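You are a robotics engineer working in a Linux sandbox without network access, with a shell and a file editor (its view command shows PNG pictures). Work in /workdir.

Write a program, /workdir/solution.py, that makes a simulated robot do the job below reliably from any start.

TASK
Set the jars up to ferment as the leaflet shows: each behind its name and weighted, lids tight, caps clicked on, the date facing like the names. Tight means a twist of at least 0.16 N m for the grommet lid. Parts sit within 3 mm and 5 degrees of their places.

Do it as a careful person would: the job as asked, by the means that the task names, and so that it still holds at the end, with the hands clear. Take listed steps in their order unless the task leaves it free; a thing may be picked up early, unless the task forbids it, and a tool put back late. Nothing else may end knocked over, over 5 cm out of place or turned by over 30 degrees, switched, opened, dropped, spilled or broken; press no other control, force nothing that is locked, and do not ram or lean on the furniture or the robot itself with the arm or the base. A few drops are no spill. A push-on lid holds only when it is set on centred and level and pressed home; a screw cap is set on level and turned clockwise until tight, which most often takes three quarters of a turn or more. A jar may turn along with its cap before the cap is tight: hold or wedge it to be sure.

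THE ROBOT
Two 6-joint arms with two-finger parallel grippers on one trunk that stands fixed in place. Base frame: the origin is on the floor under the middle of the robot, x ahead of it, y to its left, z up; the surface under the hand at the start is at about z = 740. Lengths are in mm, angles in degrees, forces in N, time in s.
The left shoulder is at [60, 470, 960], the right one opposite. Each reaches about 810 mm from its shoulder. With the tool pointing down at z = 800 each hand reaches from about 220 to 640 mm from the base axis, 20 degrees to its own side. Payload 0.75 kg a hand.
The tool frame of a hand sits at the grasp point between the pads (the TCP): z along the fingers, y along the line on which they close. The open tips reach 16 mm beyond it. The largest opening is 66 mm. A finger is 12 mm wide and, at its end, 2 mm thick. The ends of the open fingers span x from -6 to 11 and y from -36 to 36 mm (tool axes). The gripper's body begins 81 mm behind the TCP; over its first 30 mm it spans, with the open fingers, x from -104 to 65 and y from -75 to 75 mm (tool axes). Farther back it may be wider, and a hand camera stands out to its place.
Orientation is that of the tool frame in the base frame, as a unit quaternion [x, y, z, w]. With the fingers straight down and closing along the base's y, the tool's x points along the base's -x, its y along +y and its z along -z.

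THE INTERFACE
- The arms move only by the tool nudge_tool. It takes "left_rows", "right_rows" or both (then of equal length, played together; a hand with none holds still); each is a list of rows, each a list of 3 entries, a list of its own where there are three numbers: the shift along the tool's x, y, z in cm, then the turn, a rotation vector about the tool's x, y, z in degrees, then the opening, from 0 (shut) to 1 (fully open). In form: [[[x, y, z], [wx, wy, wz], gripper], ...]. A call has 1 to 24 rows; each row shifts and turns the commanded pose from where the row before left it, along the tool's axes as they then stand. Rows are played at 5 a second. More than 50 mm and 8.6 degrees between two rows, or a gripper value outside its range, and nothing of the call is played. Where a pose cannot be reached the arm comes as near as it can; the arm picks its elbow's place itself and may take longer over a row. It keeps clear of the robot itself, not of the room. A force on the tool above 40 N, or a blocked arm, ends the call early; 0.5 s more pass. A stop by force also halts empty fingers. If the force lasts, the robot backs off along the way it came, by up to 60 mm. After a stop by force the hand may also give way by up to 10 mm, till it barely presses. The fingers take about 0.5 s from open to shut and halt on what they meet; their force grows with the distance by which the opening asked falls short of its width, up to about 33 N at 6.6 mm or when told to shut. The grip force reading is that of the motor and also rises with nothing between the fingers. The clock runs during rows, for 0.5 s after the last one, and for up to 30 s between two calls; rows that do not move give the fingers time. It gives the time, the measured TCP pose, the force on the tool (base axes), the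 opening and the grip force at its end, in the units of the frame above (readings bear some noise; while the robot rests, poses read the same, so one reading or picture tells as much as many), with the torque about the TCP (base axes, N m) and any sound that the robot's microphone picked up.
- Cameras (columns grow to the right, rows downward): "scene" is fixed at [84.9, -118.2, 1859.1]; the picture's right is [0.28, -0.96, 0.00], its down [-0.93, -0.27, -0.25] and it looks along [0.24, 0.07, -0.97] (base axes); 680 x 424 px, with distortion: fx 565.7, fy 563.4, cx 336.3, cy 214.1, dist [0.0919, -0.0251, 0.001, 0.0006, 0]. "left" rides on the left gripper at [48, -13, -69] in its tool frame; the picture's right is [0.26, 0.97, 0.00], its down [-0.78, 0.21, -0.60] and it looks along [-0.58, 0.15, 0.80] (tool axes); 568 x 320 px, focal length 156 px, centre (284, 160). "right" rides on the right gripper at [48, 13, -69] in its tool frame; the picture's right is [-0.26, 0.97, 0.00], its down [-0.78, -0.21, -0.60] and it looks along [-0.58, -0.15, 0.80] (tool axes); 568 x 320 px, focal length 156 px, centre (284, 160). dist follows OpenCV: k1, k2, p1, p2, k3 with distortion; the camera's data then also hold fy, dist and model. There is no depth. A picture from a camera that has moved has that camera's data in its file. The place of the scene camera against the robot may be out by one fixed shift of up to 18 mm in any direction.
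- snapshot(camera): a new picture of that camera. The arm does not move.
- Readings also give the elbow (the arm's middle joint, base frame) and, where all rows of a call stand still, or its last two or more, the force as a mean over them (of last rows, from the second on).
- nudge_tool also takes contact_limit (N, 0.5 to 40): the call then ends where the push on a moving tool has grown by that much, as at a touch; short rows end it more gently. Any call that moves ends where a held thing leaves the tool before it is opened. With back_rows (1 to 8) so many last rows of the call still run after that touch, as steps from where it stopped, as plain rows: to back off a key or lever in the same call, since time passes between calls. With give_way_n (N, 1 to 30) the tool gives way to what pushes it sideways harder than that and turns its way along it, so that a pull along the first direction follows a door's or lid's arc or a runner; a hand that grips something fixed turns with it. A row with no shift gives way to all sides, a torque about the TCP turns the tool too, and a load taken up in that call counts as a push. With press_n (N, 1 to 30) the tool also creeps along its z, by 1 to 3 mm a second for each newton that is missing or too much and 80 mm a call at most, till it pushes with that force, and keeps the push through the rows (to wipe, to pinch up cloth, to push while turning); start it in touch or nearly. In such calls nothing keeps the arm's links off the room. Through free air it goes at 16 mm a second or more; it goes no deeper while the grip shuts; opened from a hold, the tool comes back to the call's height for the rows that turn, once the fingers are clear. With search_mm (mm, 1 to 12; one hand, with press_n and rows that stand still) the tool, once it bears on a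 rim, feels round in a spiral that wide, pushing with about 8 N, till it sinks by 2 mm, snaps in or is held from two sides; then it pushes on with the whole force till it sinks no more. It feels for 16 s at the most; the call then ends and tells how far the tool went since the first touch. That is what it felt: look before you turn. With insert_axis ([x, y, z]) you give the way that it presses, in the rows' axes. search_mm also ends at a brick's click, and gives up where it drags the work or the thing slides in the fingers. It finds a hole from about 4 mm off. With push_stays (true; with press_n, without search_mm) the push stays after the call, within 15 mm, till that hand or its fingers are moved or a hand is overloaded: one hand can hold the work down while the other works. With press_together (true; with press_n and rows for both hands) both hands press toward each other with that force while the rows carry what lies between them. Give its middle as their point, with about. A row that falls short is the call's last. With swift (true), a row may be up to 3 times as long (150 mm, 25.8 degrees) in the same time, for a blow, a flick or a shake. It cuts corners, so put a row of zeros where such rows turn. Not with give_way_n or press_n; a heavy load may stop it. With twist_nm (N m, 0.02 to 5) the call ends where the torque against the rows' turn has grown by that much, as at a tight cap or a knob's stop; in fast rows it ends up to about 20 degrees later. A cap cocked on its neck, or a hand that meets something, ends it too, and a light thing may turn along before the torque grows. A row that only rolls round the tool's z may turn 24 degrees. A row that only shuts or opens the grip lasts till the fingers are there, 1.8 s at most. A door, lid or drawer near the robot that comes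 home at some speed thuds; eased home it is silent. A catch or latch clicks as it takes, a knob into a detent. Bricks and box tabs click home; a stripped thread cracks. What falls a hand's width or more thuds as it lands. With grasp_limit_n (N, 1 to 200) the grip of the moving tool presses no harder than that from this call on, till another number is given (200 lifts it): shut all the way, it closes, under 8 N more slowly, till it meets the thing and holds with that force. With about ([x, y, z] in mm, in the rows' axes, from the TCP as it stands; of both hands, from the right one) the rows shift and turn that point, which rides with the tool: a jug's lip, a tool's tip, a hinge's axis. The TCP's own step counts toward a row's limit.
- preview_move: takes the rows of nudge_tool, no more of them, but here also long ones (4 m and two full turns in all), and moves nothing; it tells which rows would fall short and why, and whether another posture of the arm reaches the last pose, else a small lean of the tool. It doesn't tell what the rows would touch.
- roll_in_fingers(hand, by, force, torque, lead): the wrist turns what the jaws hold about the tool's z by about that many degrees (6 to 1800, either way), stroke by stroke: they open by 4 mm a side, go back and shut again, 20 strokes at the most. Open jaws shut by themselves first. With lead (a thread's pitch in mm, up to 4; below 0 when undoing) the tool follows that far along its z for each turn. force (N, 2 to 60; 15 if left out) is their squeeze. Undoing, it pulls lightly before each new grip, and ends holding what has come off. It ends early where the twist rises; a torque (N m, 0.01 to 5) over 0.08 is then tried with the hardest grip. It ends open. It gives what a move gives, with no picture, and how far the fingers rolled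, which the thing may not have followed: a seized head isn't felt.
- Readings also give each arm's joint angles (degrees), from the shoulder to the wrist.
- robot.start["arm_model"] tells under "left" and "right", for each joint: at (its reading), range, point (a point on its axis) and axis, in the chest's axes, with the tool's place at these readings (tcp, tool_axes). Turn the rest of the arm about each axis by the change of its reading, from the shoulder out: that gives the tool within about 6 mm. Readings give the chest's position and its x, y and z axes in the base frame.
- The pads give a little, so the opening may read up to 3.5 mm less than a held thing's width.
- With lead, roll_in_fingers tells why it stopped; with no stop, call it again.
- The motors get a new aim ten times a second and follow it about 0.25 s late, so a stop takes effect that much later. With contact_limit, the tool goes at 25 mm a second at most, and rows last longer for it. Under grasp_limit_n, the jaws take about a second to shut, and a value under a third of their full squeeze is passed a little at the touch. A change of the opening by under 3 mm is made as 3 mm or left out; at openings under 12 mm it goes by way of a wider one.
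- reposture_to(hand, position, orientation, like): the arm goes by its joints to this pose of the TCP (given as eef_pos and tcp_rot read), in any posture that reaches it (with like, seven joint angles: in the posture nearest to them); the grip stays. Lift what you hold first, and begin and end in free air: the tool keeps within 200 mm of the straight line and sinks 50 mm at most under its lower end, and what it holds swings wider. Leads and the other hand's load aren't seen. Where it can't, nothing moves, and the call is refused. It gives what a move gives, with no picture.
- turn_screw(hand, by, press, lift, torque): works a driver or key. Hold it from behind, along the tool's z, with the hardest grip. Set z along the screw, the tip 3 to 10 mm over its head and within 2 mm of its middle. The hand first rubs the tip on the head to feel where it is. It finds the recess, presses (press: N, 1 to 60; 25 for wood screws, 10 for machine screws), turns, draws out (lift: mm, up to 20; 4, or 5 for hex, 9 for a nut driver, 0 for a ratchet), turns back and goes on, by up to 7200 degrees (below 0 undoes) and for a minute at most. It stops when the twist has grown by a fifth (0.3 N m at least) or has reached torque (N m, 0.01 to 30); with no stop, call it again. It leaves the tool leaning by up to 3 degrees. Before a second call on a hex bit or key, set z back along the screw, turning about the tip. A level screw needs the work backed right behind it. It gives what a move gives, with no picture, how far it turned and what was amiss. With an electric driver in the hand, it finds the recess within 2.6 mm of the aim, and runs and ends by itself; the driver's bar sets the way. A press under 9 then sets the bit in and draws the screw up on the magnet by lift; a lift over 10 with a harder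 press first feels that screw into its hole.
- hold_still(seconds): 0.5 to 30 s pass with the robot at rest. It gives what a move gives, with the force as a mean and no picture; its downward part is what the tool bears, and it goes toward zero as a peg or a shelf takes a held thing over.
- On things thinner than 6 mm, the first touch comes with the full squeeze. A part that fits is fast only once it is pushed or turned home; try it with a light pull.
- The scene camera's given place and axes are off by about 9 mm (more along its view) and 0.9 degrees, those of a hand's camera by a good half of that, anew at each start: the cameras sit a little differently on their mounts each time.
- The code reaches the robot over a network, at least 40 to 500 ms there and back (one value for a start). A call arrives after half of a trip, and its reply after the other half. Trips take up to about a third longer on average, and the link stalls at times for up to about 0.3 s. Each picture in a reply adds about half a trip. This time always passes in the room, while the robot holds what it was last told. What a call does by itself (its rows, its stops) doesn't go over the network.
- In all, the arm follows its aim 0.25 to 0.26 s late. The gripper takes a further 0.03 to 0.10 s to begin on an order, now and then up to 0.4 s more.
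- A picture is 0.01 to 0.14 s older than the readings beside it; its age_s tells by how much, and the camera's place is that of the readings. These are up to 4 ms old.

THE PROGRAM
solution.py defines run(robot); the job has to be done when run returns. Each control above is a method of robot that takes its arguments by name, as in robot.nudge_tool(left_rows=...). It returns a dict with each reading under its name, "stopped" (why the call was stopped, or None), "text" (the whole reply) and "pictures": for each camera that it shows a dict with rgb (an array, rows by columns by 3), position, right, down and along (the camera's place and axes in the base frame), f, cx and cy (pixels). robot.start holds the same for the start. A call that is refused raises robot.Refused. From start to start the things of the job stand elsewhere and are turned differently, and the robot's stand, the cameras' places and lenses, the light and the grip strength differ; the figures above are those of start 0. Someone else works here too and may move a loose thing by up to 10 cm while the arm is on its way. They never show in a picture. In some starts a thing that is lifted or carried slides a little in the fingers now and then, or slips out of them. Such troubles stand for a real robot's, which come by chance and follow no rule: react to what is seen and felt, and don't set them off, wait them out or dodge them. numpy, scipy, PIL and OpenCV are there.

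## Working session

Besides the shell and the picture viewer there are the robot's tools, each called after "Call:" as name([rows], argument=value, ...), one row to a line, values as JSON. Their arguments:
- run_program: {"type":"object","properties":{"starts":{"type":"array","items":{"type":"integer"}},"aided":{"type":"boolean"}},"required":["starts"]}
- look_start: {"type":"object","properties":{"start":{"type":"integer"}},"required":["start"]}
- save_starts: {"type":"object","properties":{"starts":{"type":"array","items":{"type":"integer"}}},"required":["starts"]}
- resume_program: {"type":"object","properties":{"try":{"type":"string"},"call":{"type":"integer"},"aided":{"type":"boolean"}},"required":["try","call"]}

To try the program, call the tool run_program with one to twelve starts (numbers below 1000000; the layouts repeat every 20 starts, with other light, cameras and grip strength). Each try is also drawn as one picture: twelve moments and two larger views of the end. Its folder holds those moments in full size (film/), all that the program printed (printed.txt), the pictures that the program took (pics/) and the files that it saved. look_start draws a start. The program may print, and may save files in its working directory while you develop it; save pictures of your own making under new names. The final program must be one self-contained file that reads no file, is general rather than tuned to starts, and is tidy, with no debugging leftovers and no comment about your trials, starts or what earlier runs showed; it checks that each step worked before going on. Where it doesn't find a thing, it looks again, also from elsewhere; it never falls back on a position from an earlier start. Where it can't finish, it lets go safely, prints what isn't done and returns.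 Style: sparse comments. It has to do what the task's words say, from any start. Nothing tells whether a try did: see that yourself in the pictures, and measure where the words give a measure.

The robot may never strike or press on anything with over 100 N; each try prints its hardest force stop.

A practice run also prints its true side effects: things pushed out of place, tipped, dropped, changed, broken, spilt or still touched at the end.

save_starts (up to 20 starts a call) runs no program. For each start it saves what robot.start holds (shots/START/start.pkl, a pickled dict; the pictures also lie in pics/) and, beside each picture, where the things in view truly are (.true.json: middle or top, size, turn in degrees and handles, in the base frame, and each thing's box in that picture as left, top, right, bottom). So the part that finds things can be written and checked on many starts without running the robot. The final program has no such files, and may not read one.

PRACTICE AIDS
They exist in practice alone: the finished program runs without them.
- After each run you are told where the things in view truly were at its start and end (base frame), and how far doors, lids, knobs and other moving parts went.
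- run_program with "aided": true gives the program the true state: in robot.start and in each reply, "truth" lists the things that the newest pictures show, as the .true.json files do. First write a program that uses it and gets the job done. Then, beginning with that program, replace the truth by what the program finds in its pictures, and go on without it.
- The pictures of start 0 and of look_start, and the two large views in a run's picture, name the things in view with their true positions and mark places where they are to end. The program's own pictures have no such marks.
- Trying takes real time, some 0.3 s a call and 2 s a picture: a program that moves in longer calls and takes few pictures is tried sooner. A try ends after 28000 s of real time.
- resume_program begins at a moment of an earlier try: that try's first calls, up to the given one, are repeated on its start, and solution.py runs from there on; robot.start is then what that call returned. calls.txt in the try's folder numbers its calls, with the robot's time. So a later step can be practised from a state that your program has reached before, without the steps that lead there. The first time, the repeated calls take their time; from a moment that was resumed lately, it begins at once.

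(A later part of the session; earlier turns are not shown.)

Call:
run_program(starts=[1], aided=true)

```text
start 1: the program ran to its end; ended at 102 s after 90 calls; force stops 0; side effects: none; picture: runs/019_start1/film.png
truly, at the start (base frame, mm): chili jar middle [485.0, 185.0, 804.0], turned -90.0 degrees; glass weight middle [340.0, 270.0, 765.0], turned -90.0 degrees; airlock middle [505.0, -320.0, 791.0], turned -90.0 degrees; mustard green jar middle [485.0, 95.0, 804.0], turned -90.0 degrees; glass weight middle [340.0, 190.0, 765.0], turned -90.0 degrees; airlock middle [505.0, -390.0, 791.0], turned -90.0 degrees; carrot jar middle [485.0, 275.0, 804.0], turned -90.0 degrees; glass weight middle [340.0, 110.0, 765.0], turned -90.0 degrees; airlock middle [505.0, -460.0, 791.0], turned -90.0 degrees; date slate middle [400.0, -355.0, 789.0], turned -90.0 degrees; grommet lid middle [495.0, 0.0, 767.0], turned -90.0 degrees; dust cap middle [305.0, -320.0, 760.0], turned -90.0 degrees; grommet lid middle [514.0, -83.0, 767.0], turned -2.0 degrees; dust cap middle [305.0, -395.0, 760.0], turned -90.0 degrees; grommet lid middle [497.0, -223.0, 767.0], turned -27.0 degrees; dust cap middle [305.0, -470.0, 760.0], turned -90.0 degrees
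truly, at the end (base frame, mm): chili jar middle [485.0, 185.0, 804.0], turned -90.0 degrees; glass weight middle [340.0, 270.0, 765.0], turned -90.0 degrees; airlock middle [505.0, -320.0, 791.0], turned -90.0 degrees; mustard green jar middle [485.0, 95.0, 804.0], turned -90.0 degrees; glass weight middle [340.0, 190.0, 765.0], turned -90.0 degrees; airlock middle [505.0, -390.0, 791.0], turned -90.0 degrees; carrot jar middle [485.0, 275.0, 804.0], turned -90.0 degrees; glass weight middle [340.0, 110.0, 765.0], turned -90.0 degrees; airlock middle [505.0, -460.0, 791.0], turned -90.0 degrees; date slate middle [398.0, -355.0, 789.0], turned -90.0 degrees; grommet lid middle [495.0, 0.0, 767.0], turned -90.0 degrees; dust cap middle [305.0, -320.0, 760.0], turned -90.0 degrees; grommet lid middle [514.0, -83.0, 767.0], turned -2.0 degrees; dust cap middle [305.0, -395.0, 760.0], turned -90.0 degrees; dust cap middle [305.0, -470.0, 760.0], turned -90.0 degrees; fermenting board middle [400.0, -100.0, 756.0], turned -90.0 degrees
FAILED Trouble('the fingers missed the slate')
```

```bash
cd /workdir && ls -la src dev runs | head -100 && cat runs/019_start1/log.txt
```

```text
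dev:
total 228
drwxr-xr-x 2 agent agent  4096 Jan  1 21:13 .
drwxr-xr-x 9 agent agent  4096 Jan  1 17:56 ..
-rw-r--r-- 1 agent agent 21367 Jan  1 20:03 _state.py
-rw-r--r-- 1 agent agent   585 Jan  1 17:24 a1.py
-rw-r--r-- 1 agent agent  1676 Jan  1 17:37 a10.py
-rw-r--r-- 1 agent agent   687 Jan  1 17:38 a11.py
-rw-r--r-- 1 agent agent  3887 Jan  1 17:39 a12.py
-rw-r--r-- 1 agent agent  1307 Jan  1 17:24 a2.py
-rw-r--r-- 1 agent agent  4247 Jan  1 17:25 a3.py
-rw-r--r-- 1 agent agent  1272 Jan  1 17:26 a4.py
-rw-r--r-- 1 agent agent  2268 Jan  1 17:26 a5.py
-rw-r--r-- 1 agent agent  1371 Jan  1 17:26 a6.py
-rw-r--r-- 1 agent agent   719 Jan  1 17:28 a7.py
-rw-r--r-- 1 agent agent  1531 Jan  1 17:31 a8.py
-rw-r--r-- 1 agent agent   805 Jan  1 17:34 a9.py
-rwxr-xr-x 1 agent agent   193 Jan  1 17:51 build.sh
-rw-r--r-- 1 agent agent   223 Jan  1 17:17 crop.py
-rw-r--r-- 1 agent agent  1968 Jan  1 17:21 e1.py
-rw-r--r-- 1 agent agent   874 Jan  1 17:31 e2.py
-rw-r--r-- 1 agent agent  1176 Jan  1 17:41 e3.py
-rw-r--r-- 1 agent agent  1675 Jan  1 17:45 e4.py
-rw-r--r-- 1 agent agent  1570 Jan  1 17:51 env.py
-rw-r--r-- 1 agent agent   976 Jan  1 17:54 k1.py
-rw-r--r-- 1 agent agent   669 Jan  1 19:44 k2.py
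-rw-r--r-- 1 agent agent   801 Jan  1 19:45 k3.py
-rw-r--r-- 1 agent agent   489 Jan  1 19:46 k4.py
-rw-r--r-- 1 agent agent  1961 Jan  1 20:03 lib.py
-rw-r--r-- 1 agent agent  1237 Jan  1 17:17 mont.py
-rw-r--r-- 1 agent agent   703 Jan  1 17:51 p1.py
-rw-r--r-- 1 agent agent  1469 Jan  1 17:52 p2.py
-rw-r--r-- 1 agent agent   518 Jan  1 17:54 p3.py
-rw-r--r-- 1 agent agent   706 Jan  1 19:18 p4.py
-rw-r--r-- 1 agent agent  1860 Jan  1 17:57 plan1.py
-rw-r--r-- 1 agent agent   769 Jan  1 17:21 rec.py
-rw-r--r-- 1 agent agent   341 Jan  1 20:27 s1.py
-rw-r--r-- 1 agent agent   785 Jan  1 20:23 s2.py
-rw-r--r-- 1 agent agent   244 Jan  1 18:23 state.py
-rw-r--r-- 1 agent agent   587 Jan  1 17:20 tile.py
-rw-r--r-- 1 agent agent  1186 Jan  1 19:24 v1.py
-rw-r--r-- 1 agent agent  5726 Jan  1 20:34 x1.py
-rw-r--r-- 1 agent agent   470 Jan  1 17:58 x1a.py
-rw-r--r-- 1 agent agent  1933 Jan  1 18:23 x1b.py
-rw-r--r-- 1 agent agent  2471 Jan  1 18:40 x1c.py
-rw-r--r-- 1 agent agent  3334 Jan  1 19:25 x1d.py
-rw-r--r-- 1 agent agent  1050 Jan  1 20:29 x2.py
-rw-r--r-- 1 agent agent  4284 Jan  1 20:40 x3.py
-rw-r--r-- 1 agent agent  4684 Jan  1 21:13 y1.py
-rw-r--r-- 1 agent agent  1738 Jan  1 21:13 y2.py

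runs:
total 116
drwxr-xr-x 29 agent agent 4096 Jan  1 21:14 .
drwxr-xr-x  9 agent agent 4096 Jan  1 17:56 ..
drwxr-xr-x  3 agent agent 4096 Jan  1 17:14 002_start1
drwxr-xr-x  4 agent agent 4096 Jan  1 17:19 003_start0
drwxr-xr-x  4 agent agent 4096 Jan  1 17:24 004_start0
drwxr-xr-x  4 agent agent 4096 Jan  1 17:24 004_start4
drwxr-xr-x  4 agent agent 4096 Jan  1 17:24 004_start6
drwxr-xr-x  4 agent agent 4096 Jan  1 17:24 004_start7
drwxr-xr-x  4 agent agent 4096 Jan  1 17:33 005_start0
drwxr-xr-x  4 agent agent 4096 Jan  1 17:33 005_start4
drwxr-xr-x  4 agent agent 4096 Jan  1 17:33 005_start6
drwxr-xr-x  4 agent agent 4096 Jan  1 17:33 005_start7
drwxr-xr-x  4 agent agent 4096 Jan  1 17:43 006_start0
drwxr-xr-x  4 agent agent 4096 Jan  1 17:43 006_start4
drwxr-xr-x  4 agent agent 4096 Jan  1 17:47 007_start0
drwxr-xr-x  4 agent agent 4096 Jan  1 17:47 007_start1
drwxr-xr-x  4 agent agent 4096 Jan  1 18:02 008_start0
drwxr-xr-x  4 agent agent 4096 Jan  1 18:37 009_start0
drwxr-xr-x  4 agent agent 4096 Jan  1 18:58 010_start0
drwxr-xr-x  4 agent agent 4096 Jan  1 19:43 011_start0
drwxr-xr-x  4 agent agent 4096 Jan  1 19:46 012_start0
drwxr-xr-x  4 agent agent 4096 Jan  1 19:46 012_start3
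drwxr-xr-x  4 agent agent 4096 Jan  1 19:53 013_start0
drwxr-xr-x  4 agent agent 4096 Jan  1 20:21 014_start0
drwxr-xr-x  4 agent agent 4096 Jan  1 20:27 015_start0
drwxr-xr-x  4 agent agent 4096 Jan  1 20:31 016_start0
drwxr-xr-x  4 agent agent 4096 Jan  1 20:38 017_start0
drwxr-xr-x  4 agent agent 4096 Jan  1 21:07 018_start0
drwxr-xr-x  4 agent agent 4096 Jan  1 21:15 019_start1

src:
total 72
drwxr-xr-x 2 agent agent  4096 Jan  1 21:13 .
drwxr-xr-x 9 agent agent  4096 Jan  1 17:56 ..
-rw-r--r-- 1 agent agent  1929 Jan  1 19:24 a_head.py
-rw-r--r-- 1 agent agent  9538 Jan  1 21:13 b_arm.py
-rw-r--r-- 1 agent agent 11341 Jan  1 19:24 c_view.py
-rw-r--r-- 1 agent agent  6894 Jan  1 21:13 d_things.py
-rw-r--r-- 1 agent agent  6012 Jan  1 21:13 e_plan.py
-rw-r--r-- 1 agent agent  2493 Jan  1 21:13 f_load.py
-rw-r--r-- 1 agent agent 14460 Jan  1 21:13 g_job.py
16 things
== 42 slate 3
  42 t=None grasp slate right lean 0 at [ 400. -355.  754.] to [ 421.7 -138.6  764. ] trim [ 0.   0.7  0.6 -0.4  0.2  0. ]
   45 locate slate 0.49 moved [ 7.9 -6.1  0. ] est-true [ 7.9 -6.1  0. ] tilt 0
  SEEK slate [ 407.9 -361.1  754. ] -> [ 400. -355.  754.] -90.0 0
  48 t=None grasp slate right lean 0 at [ 400. -355.  754.] to [ 421.7 -138.6  764. ] trim [-0.   0.7  0.3 -0.7  0.5  0.3]
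   51 locate slate 0.50 moved [8.3 0.4 0. ] est-true [8.3 0.4 0. ] tilt 0
  SEEK slate [ 408.3 -354.6  754. ] -> [ 400. -355.  754.] -90.0 0
  54 t=None grasp slate right lean 0 at [ 400. -355.  754.] to [ 421.7 -138.6  764. ] trim [-0.   0.7  0.2 -0.7  0.6  0.3]
   57 locate slate 0.36 moved [0. 0. 0.] est-true [0. 0. 0.] tilt 0
  SEEK slate [ 400. -355.  754.] -> [ 400. -355.  754.] -90.0 0
  60 t=None grasp slate right lean 0 at [ 400. -355.  754.] to [ 421.7 -138.6  764. ] trim [ 0.   0.9  0.1 -0.6  0.3  0.5]
   63 locate slate 0.47 moved [ 9.7 -5.7  0. ] est-true [ 9.7 -5.7  0. ] tilt 0
  SEEK slate [ 409.7 -360.7  754. ] -> [ 400. -355.  754.] -90.0 0
  66 t=None grasp slate right lean 0 at [ 400. -355.  754.] to [ 421.7 -138.6  764. ] trim [ 0.   0.7  0.1 -0.8  0.6  0.4]
   69 locate slate 0.26 moved [0. 0. 0.] est-true [0. 0. 0.] tilt 0
  SEEK slate [ 400. -355.  754.] -> [ 400. -355.  754.] -90.0 0
  72 t=None grasp slate right lean 0 at [ 400. -355.  754.] to [ 421.7 -138.6  764. ] trim [-0.   0.6  0.2 -0.8  0.5  0.3]
   75 locate slate 0.27 moved [0. 0. 0.] est-true [0. 0. 0.] tilt 0
  SEEK slate [ 400. -355.  754.] -> [ 400. -355.  754.] -90.0 0
  78 t=None grasp slate right lean 0 at [ 400. -355.  754.] to [ 421.7 -138.6  764. ] trim [-0.   0.6  0.3 -0.7  0.4  0.4]
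   81 locate slate 0.44 moved [0. 0. 0.] est-true [0. 0. 0.] tilt 0
  SEEK slate [ 400. -355.  754.] -> [ 400. -355.  754.] -90.0 0
  84 t=None grasp slate right lean 0 at [ 400. -355.  754.] to [ 421.7 -138.6  764. ] trim [ 0.1  0.8  0.3 -0.8  0.3  0.4]
   87 locate slate 0.47 moved [3.3 3.2 0. ] est-true [3.3 3.2 0. ] tilt 0
Traceback (most recent call last):
  File "solution.py", line 1260, in run
    try: job.work(); log('DONE')
         ~~~~~~~~^^
  File "solution.py", line 1180, in work
    self.fit_in(kind, place, label)
    ~~~~~~~~~~~^^^^^^^^^^^^^^^^^^^^
  File "solution.py", line 1237, in fit_in
    log(f'== {self.robot.n} {kind.name} {place}'); self.save(); super().fit_in(kind,place,label)
                                                                ~~~~~~~~~~~~~~^^^^^^^^^^^^^^^^^^
  File "solution.py", line 1155, in fit_in
    load = self.grasp(leg.arm, thing, leg.take_yaw, leg.lean)
  File "solution.py", line 1227, in grasp
    load=super().grasp(arm,thing,yaw,lean); log('   hold',load.hold.p,'open',arm.opening); return load
  File "solution.py", line 1031, in grasp
    raise Trouble(f"the fingers missed the {thing}")
<run_path>.Trouble: the fingers missed the slate

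real 93 calls 90
```

```bash
cd /workdir && cat src/a_head.py src/b_arm.py
```

```text
"""Sets up the fermenting set in the leaflet's order: slate, jars, weights, lids, airlocks, caps."""
from dataclasses import dataclass, field

import cv2
import numpy as np
from scipy.optimize import least_squares, minimize
from scipy.spatial.transform import Rotation

X, Y, Z = np.eye(3)


class Trouble(Exception):
    """A step did not work."""


def turn(degrees):
    return cv2.Rodrigues(np.radians(np.asarray(degrees, float)))[0]


def turn_of(matrix):
    return Rotation.from_matrix(matrix).as_rotvec(degrees=True)


def norm(v):
    return float(np.linalg.norm(v))


def unit(v):
    return v / (np.linalg.norm(v, axis=-1, keepdims=True) + 1e-12)


def wrap(degrees):
    return (degrees + 180) % 360 - 180


def heading(v):
    return float(np.degrees(np.arctan2(v[1], v[0])))


def at_height(p, z):
    return np.array([p[0], p[1], z], float)


def grid(xs, ys, zs):
    return np.stack(np.meshgrid(xs, ys, zs, indexing="ij"), axis=-1).reshape(-1, 3)


@dataclass
class Pose:
    p: np.ndarray
    R: np.ndarray = field(default_factory=lambda: np.eye(3))

    def __matmul__(self, other):
        if isinstance(other, Pose):
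            return Pose(self.p + self.R @ other.p, self.R @ other.R)
        return self.p + np.asarray(other, float) @ self.R.T

    def inv(self):
        return Pose(-self.R.T @ self.p, self.R.T)

    def shifted(self, by):
        return Pose(self.p + by, self.R)

    def towards(self, other, part):
        return Pose(self.p + part * (other.p - self.p), turn(part * turn_of(other.R @ self.R.T)) @ self.R)

    @property
    def yaw(self):
        return heading(np.cross(self.R[:, 1], Z))

    @property
    def tilt(self):
        return float(np.degrees(np.arccos(np.clip(abs(self.R[2, 2]), 0, 1))))


def pointing(yaw, lean=0.0):
    """Tool axes: fingers down, the camera looking towards `yaw`, the fingers leaning that way."""
    return turn(yaw * Z) @ turn((180 - lean) * Y)


UPPER_ARM, FOREARM, HAND = np.array([60.0, 0, 300]), 300.0, 199.7
LOWEST = np.array([-172, -100, 22, -172, 8, -172])
HIGHEST = np.array([172, 67, 174, 172, 122, 172])
SAG = np.array([0, -0.135, -0.19, -0.8, -0.8, 0])  # degrees per N m
GIVE = np.array([1.0, 0.25, 0.3, 4, 1.5, 5.5])  # degrees per N m
FRICTION = np.array([0.25, 0.5, 0.5, 0.12, 0.2, 0.4])  # degrees
RUN_UP = np.array([0.35, 0.9, 0.7, 0.3, -0.8, 0.5])  # degrees, enough to set every joint sliding
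MOUNTS = {"left": Pose(np.array([47.8, -12.5, -69.3]), turn([-31.15, -24.0, 72.4])),
          "right": Pose(np.array([47.9, 12.5, -70.0]), turn([-25.7, -33.37, 100.8]))}
OFFSET, BASE, MOUNT_TURN, MOUNT_SHIFT, LENS, FLEX = (slice(*s) for s in
                                                     ((0, 6), (6, 9), (9, 12), (12, 15), (15, 18), (18, 20)))
SPREAD = np.repeat([3, 8, 0.6, 6, 0.5, 0.04], [6, 3, 3, 3, 3, 2])
WIDEST = 66.0
PAD = np.array([0.0, 0, 11])


class Arm:
    """One arm. Poses are true ones; `errors` holds how they differ from the motors' readings."""

    def __init__(self, robot, name):
        self.robot, self.name = robot, name
        self.side = 1 if name == "left" else -1
        self.shoulder = np.add(robot.start["chest position"], robot.start["arm_model"][name]["point"][1])
        self.errors = np.zeros(len(SPREAD))
        self.grip = WIDEST
        self.trim, self.drag = np.array([0, 0.7, 0.6, -0.4, 0.2, 0]), np.zeros(6)
        self.push = np.zeros(3)
        self.sightings, self.snaps = [], 0
        self.read(robot.start)
        self.aim, self.command = self.q.copy(), self.q.copy()

    def chain(self, q):
        s = self.side
        upper = turn(-s * q[0] * Z) @ turn(q[1] * Y)
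        fore = upper @ turn((q[2] - 90) * Y)
        rolled = fore @ turn(-s * q[3] * X)
        hand = rolled @ turn(q[4] * Y) @ turn(-s * q[5] * X) @ turn(90 * Y)
        elbow = self.shoulder + upper @ UPPER_ARM
        wrist = elbow + FOREARM * fore[:, 0]
        axes = np.array([-s * Z, upper[:, 1], upper[:, 1], -s * fore[:, 0], rolled[:, 1], -s * hand[:, 2]])
        points = np.array([self.shoulder, self.shoulder, elbow, wrist, wrist, wrist])
        return Pose(wrist + HAND * hand[:, 2], hand), axes, points

    def solve(self, pose):
        w = pose.p - HAND * pose.R[:, 2] - self.shoulder
        a, b, d = norm(UPPER_ARM), FOREARM, norm(w)
        crank = np.degrees(np.arctan2(UPPER_ARM[0], UPPER_ARM[2]))
        at_shoulder, at_elbow = np.degrees(np.arccos(np.clip(
            [(a * a + d * d - b * b) / (2 * a * d), (a * a + b * b - d * d) / (2 * a * b)], -1, 1)))
        lift = np.degrees(np.arctan2(np.hypot(w[0], w[1]), w[2])) - at_shoulder - crank
        bend = 180 - at_elbow + crank
        m = (turn(heading(w) * Z) @ turn((lift + bend - 90) * Y)).T @ pose.R @ turn(-90 * Y)
        wrist = np.degrees([np.arctan2(m[1, 0], -m[2, 0]), np.arccos(np.clip(m[0, 0], -1, 1)),
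                            np.arctan2(m[0, 1], m[0, 2])])
        return np.array([-self.side * heading(w), lift, bend, -self.side * wrist[0], wrist[1], -self.side * wrist[2]])

    def gravity(self, q):
        tool, axes, points = self.chain(q)
        shoulder, elbow, wrist = points[1:4]
        torque = np.zeros(6)
        for joints, mass, centre in ((2, 0.8, (shoulder + elbow) / 2), (3, 0.75, (elbow + wrist) / 2),
                                     (5, 0.9, wrist + 0.45 * (tool.p - wrist))):
            arm = centre - points[:joints]
            torque[:joints] += 9.81e-3 * mass * (arm[:, 0] * axes[:joints, 1] - arm[:, 1] * axes[:joints, 0])
        return torque

    def offsets(self, q, errors):
        off = errors[OFFSET].copy()
        off[1:3] += errors[FLEX] * (self.gravity(q)[1:3] - [8, 3.7])
        return off

    def tool_at(self, q, errors=None):
        errors = self.errors if errors is None else errors
        return self.chain(q + self.offsets(q, errors))[0].shifted(errors[BASE])

    def joints_for(self, pose):
        q = self.solve(pose.shifted(-self.errors[BASE]))
        return q - self.offsets(q, self.errors)

    def mount(self, errors=None):
        errors = self.errors if errors is None else errors
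        nominal = MOUNTS[self.name]
        return Pose(nominal.p + errors[MOUNT_SHIFT], turn(errors[MOUNT_TURN]) @ nominal.R)

    def reaches(self, pose, spare=0.0):
        q = self.joints_for(pose)
        return bool(np.all(q > LOWEST + spare) and np.all(q < HIGHEST - spare))

    @property
    def tool(self):
        return self.tool_at(self.q)

    def read(self, reply):
        def get(key):
            return reply[f"{self.name}_{key}"]
        self.q = self.solve(Pose(np.array(get("eef_pos")), Rotation.from_quat(get("tcp_rot")).as_matrix()))
        self.opening = get("opening")
        self.force = np.array(reply.get(f"{self.name}_mean force", get("contact_force")))
        self.torque = np.array(get("wrist_torque"))
        self.snaps += "snap" in reply.get("text", "")
        self.reply = reply
        return reply

    def play(self, commands):
        """Plays joint commands as rows of nudge_tool."""
        path = [self.command]
        for command in commands:
            step = self.chain(path[-1])[0].inv() @ self.chain(command)[0]
            parts = int(max(norm(step.p) / 42, norm(turn_of(step.R)) / 7.8)) + 1
            path += list(np.linspace(path[-1], command, parts + 1)[1:])
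        for first in range(1, len(path), 24):
            rows, pose = [], self.chain(self.command)[0]
            for self.command in path[first:first + 24]:
                goal = self.chain(self.command)[0]
                step, pose = pose.inv() @ goal, goal
                rows.append([(step.p / 10).tolist(), turn_of(step.R).tolist(), self.grip / WIDEST])
            reply = self.read(self.robot.nudge_tool(**{self.name + "_rows": rows}))
            if reply["stopped"] or "out of reach" in reply["text"]:
                self.push = np.zeros(3)
                self.relax()
                self.command = self.q.copy() if reply["stopped"] else self.command_for(self.q)
                raise Trouble(reply["stopped"] or f"the {self.name} arm cannot get there")

    def command_for(self, q):
        tool, axes, points = self.chain(q)
        torque = np.sum(axes * np.cross(tool @ PAD - points, self.push), axis=1) / 1000
        return q + SAG * self.gravity(q) + GIVE * torque + self.drag + self.trim

    def commands_for(self, path):
        """Commands that make the joints follow a path in spite of their sag and friction."""
        commands = []
        for q in path:
            self.drag = np.clip(self.drag + 5 * (q - self.aim), -FRICTION, FRICTION)
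            self.aim = q
            commands.append(self.command_for(q))
        return commands

    def follow(self, path, rest=0):
        self.play(self.commands_for(path + path[-1:] * rest))

    def relax(self):
        """From the next command on, aims at where the arm is."""
        self.aim, self.drag = self.q.copy(), np.zeros(6)

    def line(self, start, goal, speed):
        rows = int(max(norm(goal.p - start.p) * 5 / speed, norm(turn_of(goal.R @ start.R.T)) / 6.5)) + 1
        return [self.joints_for(start.towards(goal, k / rows)) for k in range(1, rows + 1)]

    def sweep(self, start, end):
        """Joint values from `start` to `end`, eased at both ends."""
        shift = self.chain(start)[0].inv() @ self.chain(end)[0]
        rows = int(max(norm(shift.p) / 28, norm(turn_of(shift.R)) / 5.5, max(abs(end - start)) / 7)) + 1
        parts = np.arange(1, rows + 1) / rows
        return [start + (part - np.sin(2 * np.pi * part) / 12) * (end - start) for part in parts]

    @property
    def goal(self):
        return self.tool_at(self.aim)

    def move(self, *goals, speed=190, rest=0):
        path, start = [], self.goal
        for goal in goals:
            path += self.line(start, goal, speed)
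            start = goal
        self.follow(path, rest)

    def press(self, force, rest=1):
        """Brings the push of the fingers to `force`, where they are aimed."""
        commands = []
        for self.push in np.linspace(self.push, force, int(norm(force - self.push) / 2.5) + 2)[1:]:
            commands.append(self.command_for(self.aim))
        self.play(commands + commands[-1:] * rest)

    def fingers(self, opening):
        self.grip = opening
        self.play([self.command] * 3)

    def settle(self, goal, within, point=PAD, tries=4):
        """Comes down on `goal` again and again, till `point` of the tool is near its place, above all sideways."""
        q, sideways = self.joints_for(goal), unit(np.cross(Z, goal.p - self.shoulder))
        for k in range(tries):
            self.follow([q - RUN_UP * part for part in (1, 1, 0.65, 0.3, 0)])
            miss = self.tool @ point - goal @ point
            self.trim += np.clip(max(0.85 / (1 + 0.7 * k), 0.3) * (q - self.q), -2, 2)
            if abs(miss @ sideways) < within and norm(miss) < within + 2:
                break
        self.drag[[0, 3, 5]] = 0
        return miss

    def look(self):
        picture = self.robot.snapshot(camera=self.name)["pictures"][self.name]
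        axes = Rotation.from_matrix(np.array([picture[k] for k in ("right", "down", "along")]).T).as_matrix()
        camera = Pose(np.array(picture["position"], float), axes)
        self.sightings.append((self.chain(self.q)[0].inv() @ camera).p)
        given = Pose(np.median(self.sightings, axis=0), MOUNTS[self.name].R)
        return View(self, picture, self.solve(camera @ given.inv()), self.opening)
```

```bash
cd /workdir && cat src/c_view.py src/d_things.py
```

```text
MAT_Z, CADDY_Z = 754.0, 790.0
POCKETS = np.array([[0, 100.0, 0], [0, 0, 0], [0, -100, 0]])
SLOT = np.array([45.0, -50, 0])
FINGER = np.array([[5.3, 0, 16.8], [-1.5, 0, 16.8], [-23.9, 6.2, -46], [17.6, 22.8, -30], [8.5, 2.2, 16]])
KNUCKLE = np.array([[17, 2, -14], [29, 5, -36], [33, 7, -52], [33, 38, -52], [28, 36, -36], [-24, 6, -62],
                    [-24, 40, -62]])


@dataclass
class Outline:
    """Points on edges, the edges' directions there, and which side is the outer one."""
    points: np.ndarray
    along: np.ndarray
    out: np.ndarray

    def __add__(self, other):
        return Outline(*(np.vstack([getattr(self, k), getattr(other, k)]) for k in ("points", "along", "out")))

    def __getitem__(self, keep):
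        return Outline(self.points[keep], self.along[keep], self.out[keep])

    def moved(self, pose):
        return Outline(pose @ self.points, self.along @ pose.R.T, self.out @ pose.R.T)

    def flipped(self):
        return Outline(self.points, self.along, -self.out)


NOTHING = Outline(*np.zeros((3, 0, 3)))


def segment(a, b, out, count, margin=0.08):
    a, b = np.array(a, float), np.array(b, float)
    points = a + np.linspace(margin, 1 - margin, count)[:, None] * (b - a)
    return Outline(points, np.tile(unit(b - a), (count, 1)), np.tile(unit(np.array(out, float)), (count, 1)))


def circle(radius, centre, count=36):
    angles = np.arange(count) * 2 * np.pi / count
    out = np.stack([np.cos(angles), np.sin(angles), 0 * angles], axis=1)
    return Outline(radius * out + centre, np.cross(Z, out), out)


def rectangle(centre, half_x, half_y, count_x, count_y, margin=0.08):
    return sum((segment(centre + s * a - b, centre + s * a + b, s * a, count, margin) for s in (1, -1)
                for a, b, count in ((half_x * X, half_y * Y, count_y), (half_y * Y, half_x * X, count_x))), NOTHING)


def finger_outline(opening):
    outline = NOTHING
    for side in (1, -1):
        near, far, root, back, tip = (FINGER + opening / 2 * Y) * [1, side, 1]
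        middle = (near + far + root + back) / 4
        outline += segment(near, far, Z - side * Y, 4, 0.2)
        outline += segment(far, root, (far + root) / 2 - middle, 16, 0.05)
        outline += segment(tip, tip + 0.85 * (back - tip), (tip + back) / 2 - middle, 10, 0.1)
    return outline


CADDY_BORDER = rectangle(8 * X, 52, 150, 12, 30)
CADDY_TOP = sum((circle(29, pocket).flipped() for pocket in POCKETS), CADDY_BORDER)
SLOT_RIM = rectangle(SLOT, 3.4, 25.6, 2, 8, 0.15).flipped()


def sample(image, uv):
    """The image's values at any array of pixel positions."""
    flat = np.clip(uv.reshape(-1, 2), -9, 9999).astype(np.float32)
    flat = np.pad(flat, ((0, -len(flat) % 256), (0, 0))).reshape(-1, 256, 2)
    values = cv2.remap(np.asarray(image, np.float32), flat, None, cv2.INTER_LINEAR, borderMode=cv2.BORDER_REPLICATE)
    return values.reshape(-1, *image.shape[2:])[:uv.size // 2].reshape(uv.shape[:-1] + image.shape[2:])


def blur(image, sigma):
    return cv2.GaussianBlur(np.asarray(image, np.float32), (0, 0), sigma)


class View:
    """A picture of a hand's camera."""

    def __init__(self, arm, picture, q, opening):
        self.arm, self.q, self.opening = arm, q, opening
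        self.rgb = np.asarray(picture["rgb"], np.float32)
        self.lens = np.array([picture["f"], picture["cx"] - 0.5, picture["cy"] - 0.5])
        self.smooth = blur(self.rgb, 0.6)
        self.log = np.log(self.smooth + 12)
        self.grain = 1 + np.median(np.linalg.norm(np.diff(self.smooth[:120], axis=1), axis=2))
        self.update()

    def update(self):
        self.tool = self.arm.tool_at(self.q)
        self.camera = self.tool @ self.arm.mount()
        self.hidden = np.zeros(self.rgb.shape[:2], np.uint8)
        for side in (1, -1):
            for part in (FINGER, np.vstack([FINGER[2:4], KNUCKLE])):
                self.cover(self.hidden, self.tool @ ((part + self.opening / 2 * Y) * [1, side, 1]))
        self.hidden = cv2.dilate(self.hidden, np.ones((5, 5)))
        self.hidden[[0, 1, -2, -1]] = self.hidden[:, [0, 1, -2, -1]] = 1

    def project(self, points, camera=None, errors=None):
        camera = camera or self.camera
        lens = self.lens + (self.arm.errors if errors is None else errors)[LENS]
        local = (points - camera.p) @ camera.R
        return lens[0] * local[..., :2] / np.maximum(local[..., 2:], 3) + lens[1:]

    def cover(self, mask, points):
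        hull = cv2.convexHull(np.clip(self.project(points), -3000, 3000).round().astype(np.int32))
        cv2.fillConvexPoly(mask, hull, 1)
        return mask

    def trace(self, outline, camera=None):
        """Where an outline lies in the picture, and its outward normals there."""
        uv = self.project(outline.points, camera)
        along = unit(self.project(outline.points + 0.1 * outline.along, camera) - uv)
        normal = along[..., ::-1] * [1, -1]
        out = self.project(outline.points + 0.1 * outline.out, camera) - uv
        return uv, normal * np.sign(np.sum(normal * out, axis=-1, keepdims=True))

    def contrast(self, uv, normal):
        return np.linalg.norm(sample(self.smooth, uv + 0.7 * normal) - sample(self.smooth, uv - 0.7 * normal), axis=-1)

    def edges(self, image, outline, reach, least, camera=None, hidden=None):
        """The strongest drop of `image` across each point of the outline, within `reach` pixels."""
        uv, normal = self.trace(outline, camera)
        steps = np.arange(-reach - 1.5, reach + 1.51, 0.25)
        probes = uv[:, None] + steps[None, :, None] * normal[:, None]
        profile = sample(image, probes)
        drop = profile[:, :-8] - profile[:, 8:]
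        best = drop.argmax(axis=1)
        inner = np.clip(best, 2, drop.shape[1] - 3)
        before, peak, after = (drop[np.arange(len(uv)), inner + k] for k in (-2, 0, 2))
        offset = steps[inner + 4] + 0.25 * (before - after) / np.minimum(before - 2 * peak + after, -1e-9)
        covered = sample(self.hidden if hidden is None else hidden, probes).max(axis=1) > 0
        return uv + offset[:, None] * normal, normal, (best == inner) & (peak > least) & ~covered, ~covered

    def warmth(self):
        """+1 on wood, -1 on the blue mat, 0 where the fingers are."""
        warm = self.log[..., 0] - self.log[..., 2]
        return np.clip((warm - 0.1) / 0.25, -1, 1) * (1 - self.hidden)


def caddy_pose(values):
    return Pose(at_height(values, CADDY_Z), turn(values[2] * Z))


def spot_caddy(view):
    """Rough x, y and yaw of the caddy: a long wooden top with the mat all round it."""
    cell, corner = 4, np.array([50, -550])
    x, y = np.meshgrid(*(c + cell * np.arange(n) for c, n in zip(corner, (170, 275))), indexing="ij")
    plan = sample(view.warmth(), view.project(np.stack([x, y, 0 * x + CADDY_Z], axis=-1))).astype(np.float32)
    found = []
    for yaw in range(-30, 31, 4):
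        u, v = np.meshgrid(*[cell * np.arange(-48, 49)] * 2, indexing="ij")
        local = np.stack([u, v, 0 * u], axis=-1) @ turn(yaw * Z) - 8 * X
        depth = np.maximum(abs(local[..., 0]) - 52, abs(local[..., 1]) - 150)
        inside, around = depth < -4, (depth > 4) & (depth < 32)
        score = cv2.filter2D(plan, -1, (inside / inside.sum() - around / around.sum()).astype(np.float32),
                             borderType=cv2.BORDER_CONSTANT)
        k = np.unravel_index(score.argmax(), score.shape)
        found.append((score[k], x[k], y[k], yaw))
    score, *values = max(found)
    return np.array(values, float) if score > 0.9 else None


def nudged(camera, by):
    return Pose(camera.p + 3 * by[3:], turn(by[:3]) @ camera.R)


def match_caddy(view, caddy):
    """The caddy's edges in a view whose camera is known only roughly."""
    top = CADDY_TOP.moved(caddy)
    wood = view.warmth() > 0.5
    if wood.sum() < 500:
        return None
    red = view.log[..., 0]
    under = view.cover(np.zeros_like(view.hidden), caddy @ CADDY_BORDER.points) > 0
    level = np.percentile(red[wood & under] if (wood & under).sum() > 200 else red[wood], 70)
    bright = ((wood & (red > level - 0.2)) - 0.5) * (1 - view.hidden)
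    by = np.zeros(6)
    for sigma, depth in ((6, 12), (3, 6), (1.5, 3)):
        smooth = blur(bright, sigma) * (1 - view.hidden)

        def misfit(v):
            inner, outer = (sample(smooth, view.project(top.points + s * depth * top.out, nudged(view.camera, v)))
                            for s in (-1, 1))
            return np.sum(outer - inner) + 0.05 * v @ v
        by = minimize(misfit, by, method="Powell", options=dict(xtol=0.05, ftol=1e-3)).x
    top = (CADDY_TOP + SLOT_RIM).moved(caddy)
    for reach in (5, 3, 2):
        uv, normal, good, free = view.edges(view.rgb[..., 0] ** 1.5, top, reach, 250, nudged(view.camera, by))

        def misses(v):
            return np.sum((view.project(top.points, nudged(view.camera, v)) - uv) * normal, axis=1)[good]
        by = least_squares(lambda v: np.r_[misses(v), 0.01 * v], by, loss="soft_l1", f_scale=0.3).x
    if good.sum() < 60 or good.sum() < 0.7 * free.sum() or np.median(abs(misses(by))) > 0.4:
        return None
    return (CADDY_TOP + SLOT_RIM).points[good], uv[good], normal[good]


def match_fingers(arm, views):
    """Finds the camera's place on its mount roughly, from the dark fingers."""
    outline = finger_outline(views[0].opening)
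    light = np.max([view.log.max(axis=2) for view in views], axis=0)
    light = np.clip(light, *np.percentile(light, [15, 45]))
    nominal, shift = MOUNTS[arm.name], np.zeros(3)
    for sigma in (9, 5, 2.5, 1.2):
        smooth = blur(light, sigma)

        def misfit(v):
            uv, normal = views[0].trace(outline, nominal.shifted(v))
            return np.mean(sample(smooth, uv - sigma * normal) - sample(smooth, uv + sigma * normal)) + 1e-5 * v @ v
        shift = minimize(misfit, shift, method="Powell", options=dict(xtol=0.05, ftol=1e-4)).x
    arm.errors[MOUNT_SHIFT] = shift


def calibrate(arm, views, matches, caddy, caddy_spread):
    """Fits the arm's errors, and the caddy's x, y and yaw, to the edges of the caddy and the fingers."""
    count = len(SPREAD)
    values, fingers = np.r_[arm.errors, caddy], []
    for view in views:
        outline = finger_outline(view.opening)
        uv, normal, good, _ = view.edges(-blur(view.rgb.max(axis=2), 0.6), outline, 3, 20, arm.mount(), 0 * view.hidden)
        fingers.append((outline.points[good], uv[good], normal[good]))

    def misses(v):
        errors, mount = v[:count], arm.mount(v[:count])
        parts = []
        for view, match, (points, uv, normal) in zip(views, matches, fingers):
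            parts.append(np.sum((view.project(points, mount, errors) - uv) * normal, axis=1) / 0.5)
            if match:
                points, uv, normal = match
                seen = view.project(caddy_pose(v[count:]) @ points, arm.tool_at(view.q, errors) @ mount, errors)
                parts.append(np.sum((seen - uv) * normal, axis=1) / 0.4)
        return np.concatenate(parts)

    def with_priors(v):
        return np.r_[misses(v), v[:count] / SPREAD, (v[count:] - caddy) / caddy_spread]
    values = least_squares(with_priors, values).x
    values = least_squares(with_priors, values, loss="soft_l1").x
    arm.errors = values[:count]
    for view in views:
        view.update()
    return values[count:], float(np.median(abs(misses(values))))


@dataclass(eq=False)
class Kind:
    name: str
    radius: float
    height: float
    width: float  # the fingers' opening when they hold it
    gap: float  # their opening round it
    pads: float  # the height at which they take it
    lift: float  # frees it from its stand
    lean: float  # the most that the hand leans to fit it
    seat: float  # the height of its foot when it is set in
    depth: float  # how far it has gone in by then
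    weight: float = 0.0


SLATE = Kind("slate", 25, 70, 5, 30, 52, 38, 30, 764, 26, 0.4)
JAR = Kind("jar", 28, 100, 55, 66, 68, 48, 20, 764, 26, 2.5)
WEIGHT = Kind("weight", 19, 22, 12, 21, 17, 34, 15, 840, 24, 0.3)
LID = Kind("lid", 28, 27, 54, 66, 9, 34, 0, 858.3, 5.7)
AIRLOCK = Kind("airlock", 16, 66, 30.5, 50, 46, 36, 50, 864.8, 14.5)
CAP = Kind("cap", 19, 12, 37, 56, 8, 24, 15, 924.8, 6)
TIGHT_Z, PITCH = 851.8, 4.0


@dataclass(eq=False)
class Thing:
    kind: Kind
    pose: Pose  # of the middle of its foot
    label: str = ""

    def __str__(self):
        return f"{self.label} {self.kind.name}".strip()

    @property
    def block(self):
        if self.kind is SLATE:
            return Block(self.pose, 3, 25, 0, self.pose.p[2] + SLATE.height)
        return Block(self.pose, 0, 0, self.kind.radius, self.pose.p[2] + self.kind.height)


@dataclass
class Block:
    """An upright obstacle: a rectangle with a round border, up to a height."""
    pose: Pose
    half_x: float
    half_y: float
    radius: float
    top: float

    def distance(self, points):
        local = abs((points - self.pose.p) @ self.pose.R)[..., :2] - [self.half_x, self.half_y]
        aside = np.linalg.norm(np.maximum(local, 0), axis=-1) + np.minimum(local.max(axis=-1), 0) - self.radius
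        return np.maximum(aside, points[..., 2] - self.top)


def ring(radius, z, eye=None, half=0):
    """A level circle; with `half` 1 or -1, the half that faces the eye or the other one."""
    outline = circle(radius, z * Z, int(24 + radius))
    return outline[half * np.sum(outline.out * (eye - outline.points), axis=1) >= 0] if half else outline


def drum(radius, low, high, eye):
    """The silhouette of an upright cylinder."""
    outline, away = ring(radius, high, eye, -1) + ring(radius, low, eye, 1), norm(eye[:2])
    if away > 1.2 * radius:
        for side in (1, -1):
            out = turn((heading(eye) + side * np.degrees(np.arccos(radius / away))) * Z)[:, 0]
            outline += segment(radius * out + low * Z, radius * out + high * Z, out, int((high - low) / 4))
    return outline


def slab(half_x, half_y, low, high, eye):
    """The edges of a box that border on faces which the eye sees."""
    outline, half, middle = NOTHING, np.array([half_x, half_y, (high - low) / 2]), (high + low) / 2 * Z
    for k, (a, b) in enumerate(((Y, Z), (X, Z), (X, Y))):
        for u, v in ((a, b), (a, -b), (-a, b), (-a, -b)):
            centre, along = middle + (u + v) * half, np.eye(3)[k] * half
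            if u @ (eye - centre) > 0 or v @ (eye - centre) > 0:
                outline += segment(centre - along, centre + along, u + v, int(half[k] / 2) + 2, 0.15)
    return outline


def outline_of(kind, eye):
    if kind is SLATE:
        edges = slab(3, 25, 0, 70, eye)
        return edges[edges.points[:, 2] > 27]
    if kind is JAR:
        return ring(25, 76) + ring(21, 100) + ring(24, 100)
    if kind is WEIGHT:
        return ring(19, 8)
    if kind is LID:
        return ring(27.5, 16.5) + drum(10, 16.5, 27.5, eye)
    if kind is AIRLOCK:
        return drum(16, 23, 66, eye) + ring(16, 66, eye, 1) + ring(13.7, 66)
    return drum(19, 0.5, 11, eye)


def displaced(pose, by):
    """`pose` shifted by by[:3] and turned by by[3:], in its own axes."""
    return pose @ Pose(by[:3], turn(by[3:]))


def search(view, outline, reach, hidden):
    """The level shift, within `reach`, that lays an outline best on the picture's edges."""
    best, normal = np.zeros(3), view.trace(outline)[1]
    pixel = norm(outline.points.mean(axis=0) - view.camera.p) / view.lens[0]
    for step, reach in ((1.2 * pixel, reach), (0.4 * pixel, 1.3 * pixel)):
        steps = step * np.arange(-int(reach / step), int(reach / step) + 1)
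        shifts = best + grid(steps, steps, [0])
        uv = view.project(outline.points + shifts[:, None])
        free = sample(hidden, uv) == 0
        strength = view.contrast(uv, normal)
        score = np.sum(free * strength / (strength + 3 * view.grain), axis=1) / (free.sum(axis=1) + 0.2 * len(normal))
        best = shifts[score.argmax()]
    return best


def fit(view, outline, pose, spread, hidden, about=None):
    """Fits the pose of an outline to the edges near it. Gives the pose and the part of the outline that was met."""
    about = Pose(outline.points.mean(axis=0) if about is None else about)
    centre, local, by = pose @ about, outline.moved(about.inv()), np.zeros(6)
    steps, spread = np.arange(-2, 2.01, 0.25), np.array(spread, float)
    for width in (1.5, 1.0, 0.8):
        uv, normal = view.trace(local.moved(displaced(centre, by)))
        probes = uv[:, None] + steps[None, :, None] * normal[:, None]
        strength = view.contrast(probes, normal[:, None])
        peaks = (strength[:, 1:-1] >= strength[:, :-2]) & (strength[:, 1:-1] > strength[:, 2:])
        best = np.argmax(peaks * strength[:, 1:-1] * np.exp(-0.5 * (steps[1:-1] / width) ** 2), axis=1)
        before, peak, after = (strength[np.arange(len(uv)), best + k] for k in range(3))
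        offset = steps[best + 1] + 0.125 * (before - after) / np.minimum(before - 2 * peak + after, -1e-9)
        free = sample(hidden, probes).max(axis=1) == 0
        good = free & peaks.any(axis=1) & (peak > 2.5 * view.grain)
        found, trust = uv + offset[:, None] * normal, peak / (peak + 4 * view.grain)

        def misses(v):
            return np.sum((view.project(displaced(centre, v) @ local.points) - found) * normal, axis=1)
        by = spread * least_squares(lambda v: np.r_[(trust * misses(v * spread))[good] / 0.4, v], by / (spread + 1e-9),
                                    loss="soft_l1", max_nfev=12).x
    met = good & (abs(misses(by)) < 0.6)
    return displaced(centre, by) @ about.inv(), met.sum() / max(free.sum(), 0.35 * len(uv))


def bulk(kind):
    if kind is SLATE:
        return grid([-4, 4], [-26, 26], [-1, 71])
    levels = {LID: (0, 17), WEIGHT: (0, 9), AIRLOCK: (22, 67)}.get(kind, (0, kind.height))
    return np.vstack([circle(kind.radius + 1.5, z * Z).points for z in levels] + [circle(6, 0 * Z).points])


def sight(view, outline, pose, reach, hidden, yaw=0.0):
    """The pose of a standing thing that is known to within `reach`, and how much of its outline was met."""
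    pose = pose.shifted(search(view, outline.moved(pose), reach, hidden))
    found, met = fit(view, outline, pose, [3, 3, 0.7, 0, 0, yaw], hidden)
    return Pose(at_height(found.p, pose.p[2]), found.R), met
```

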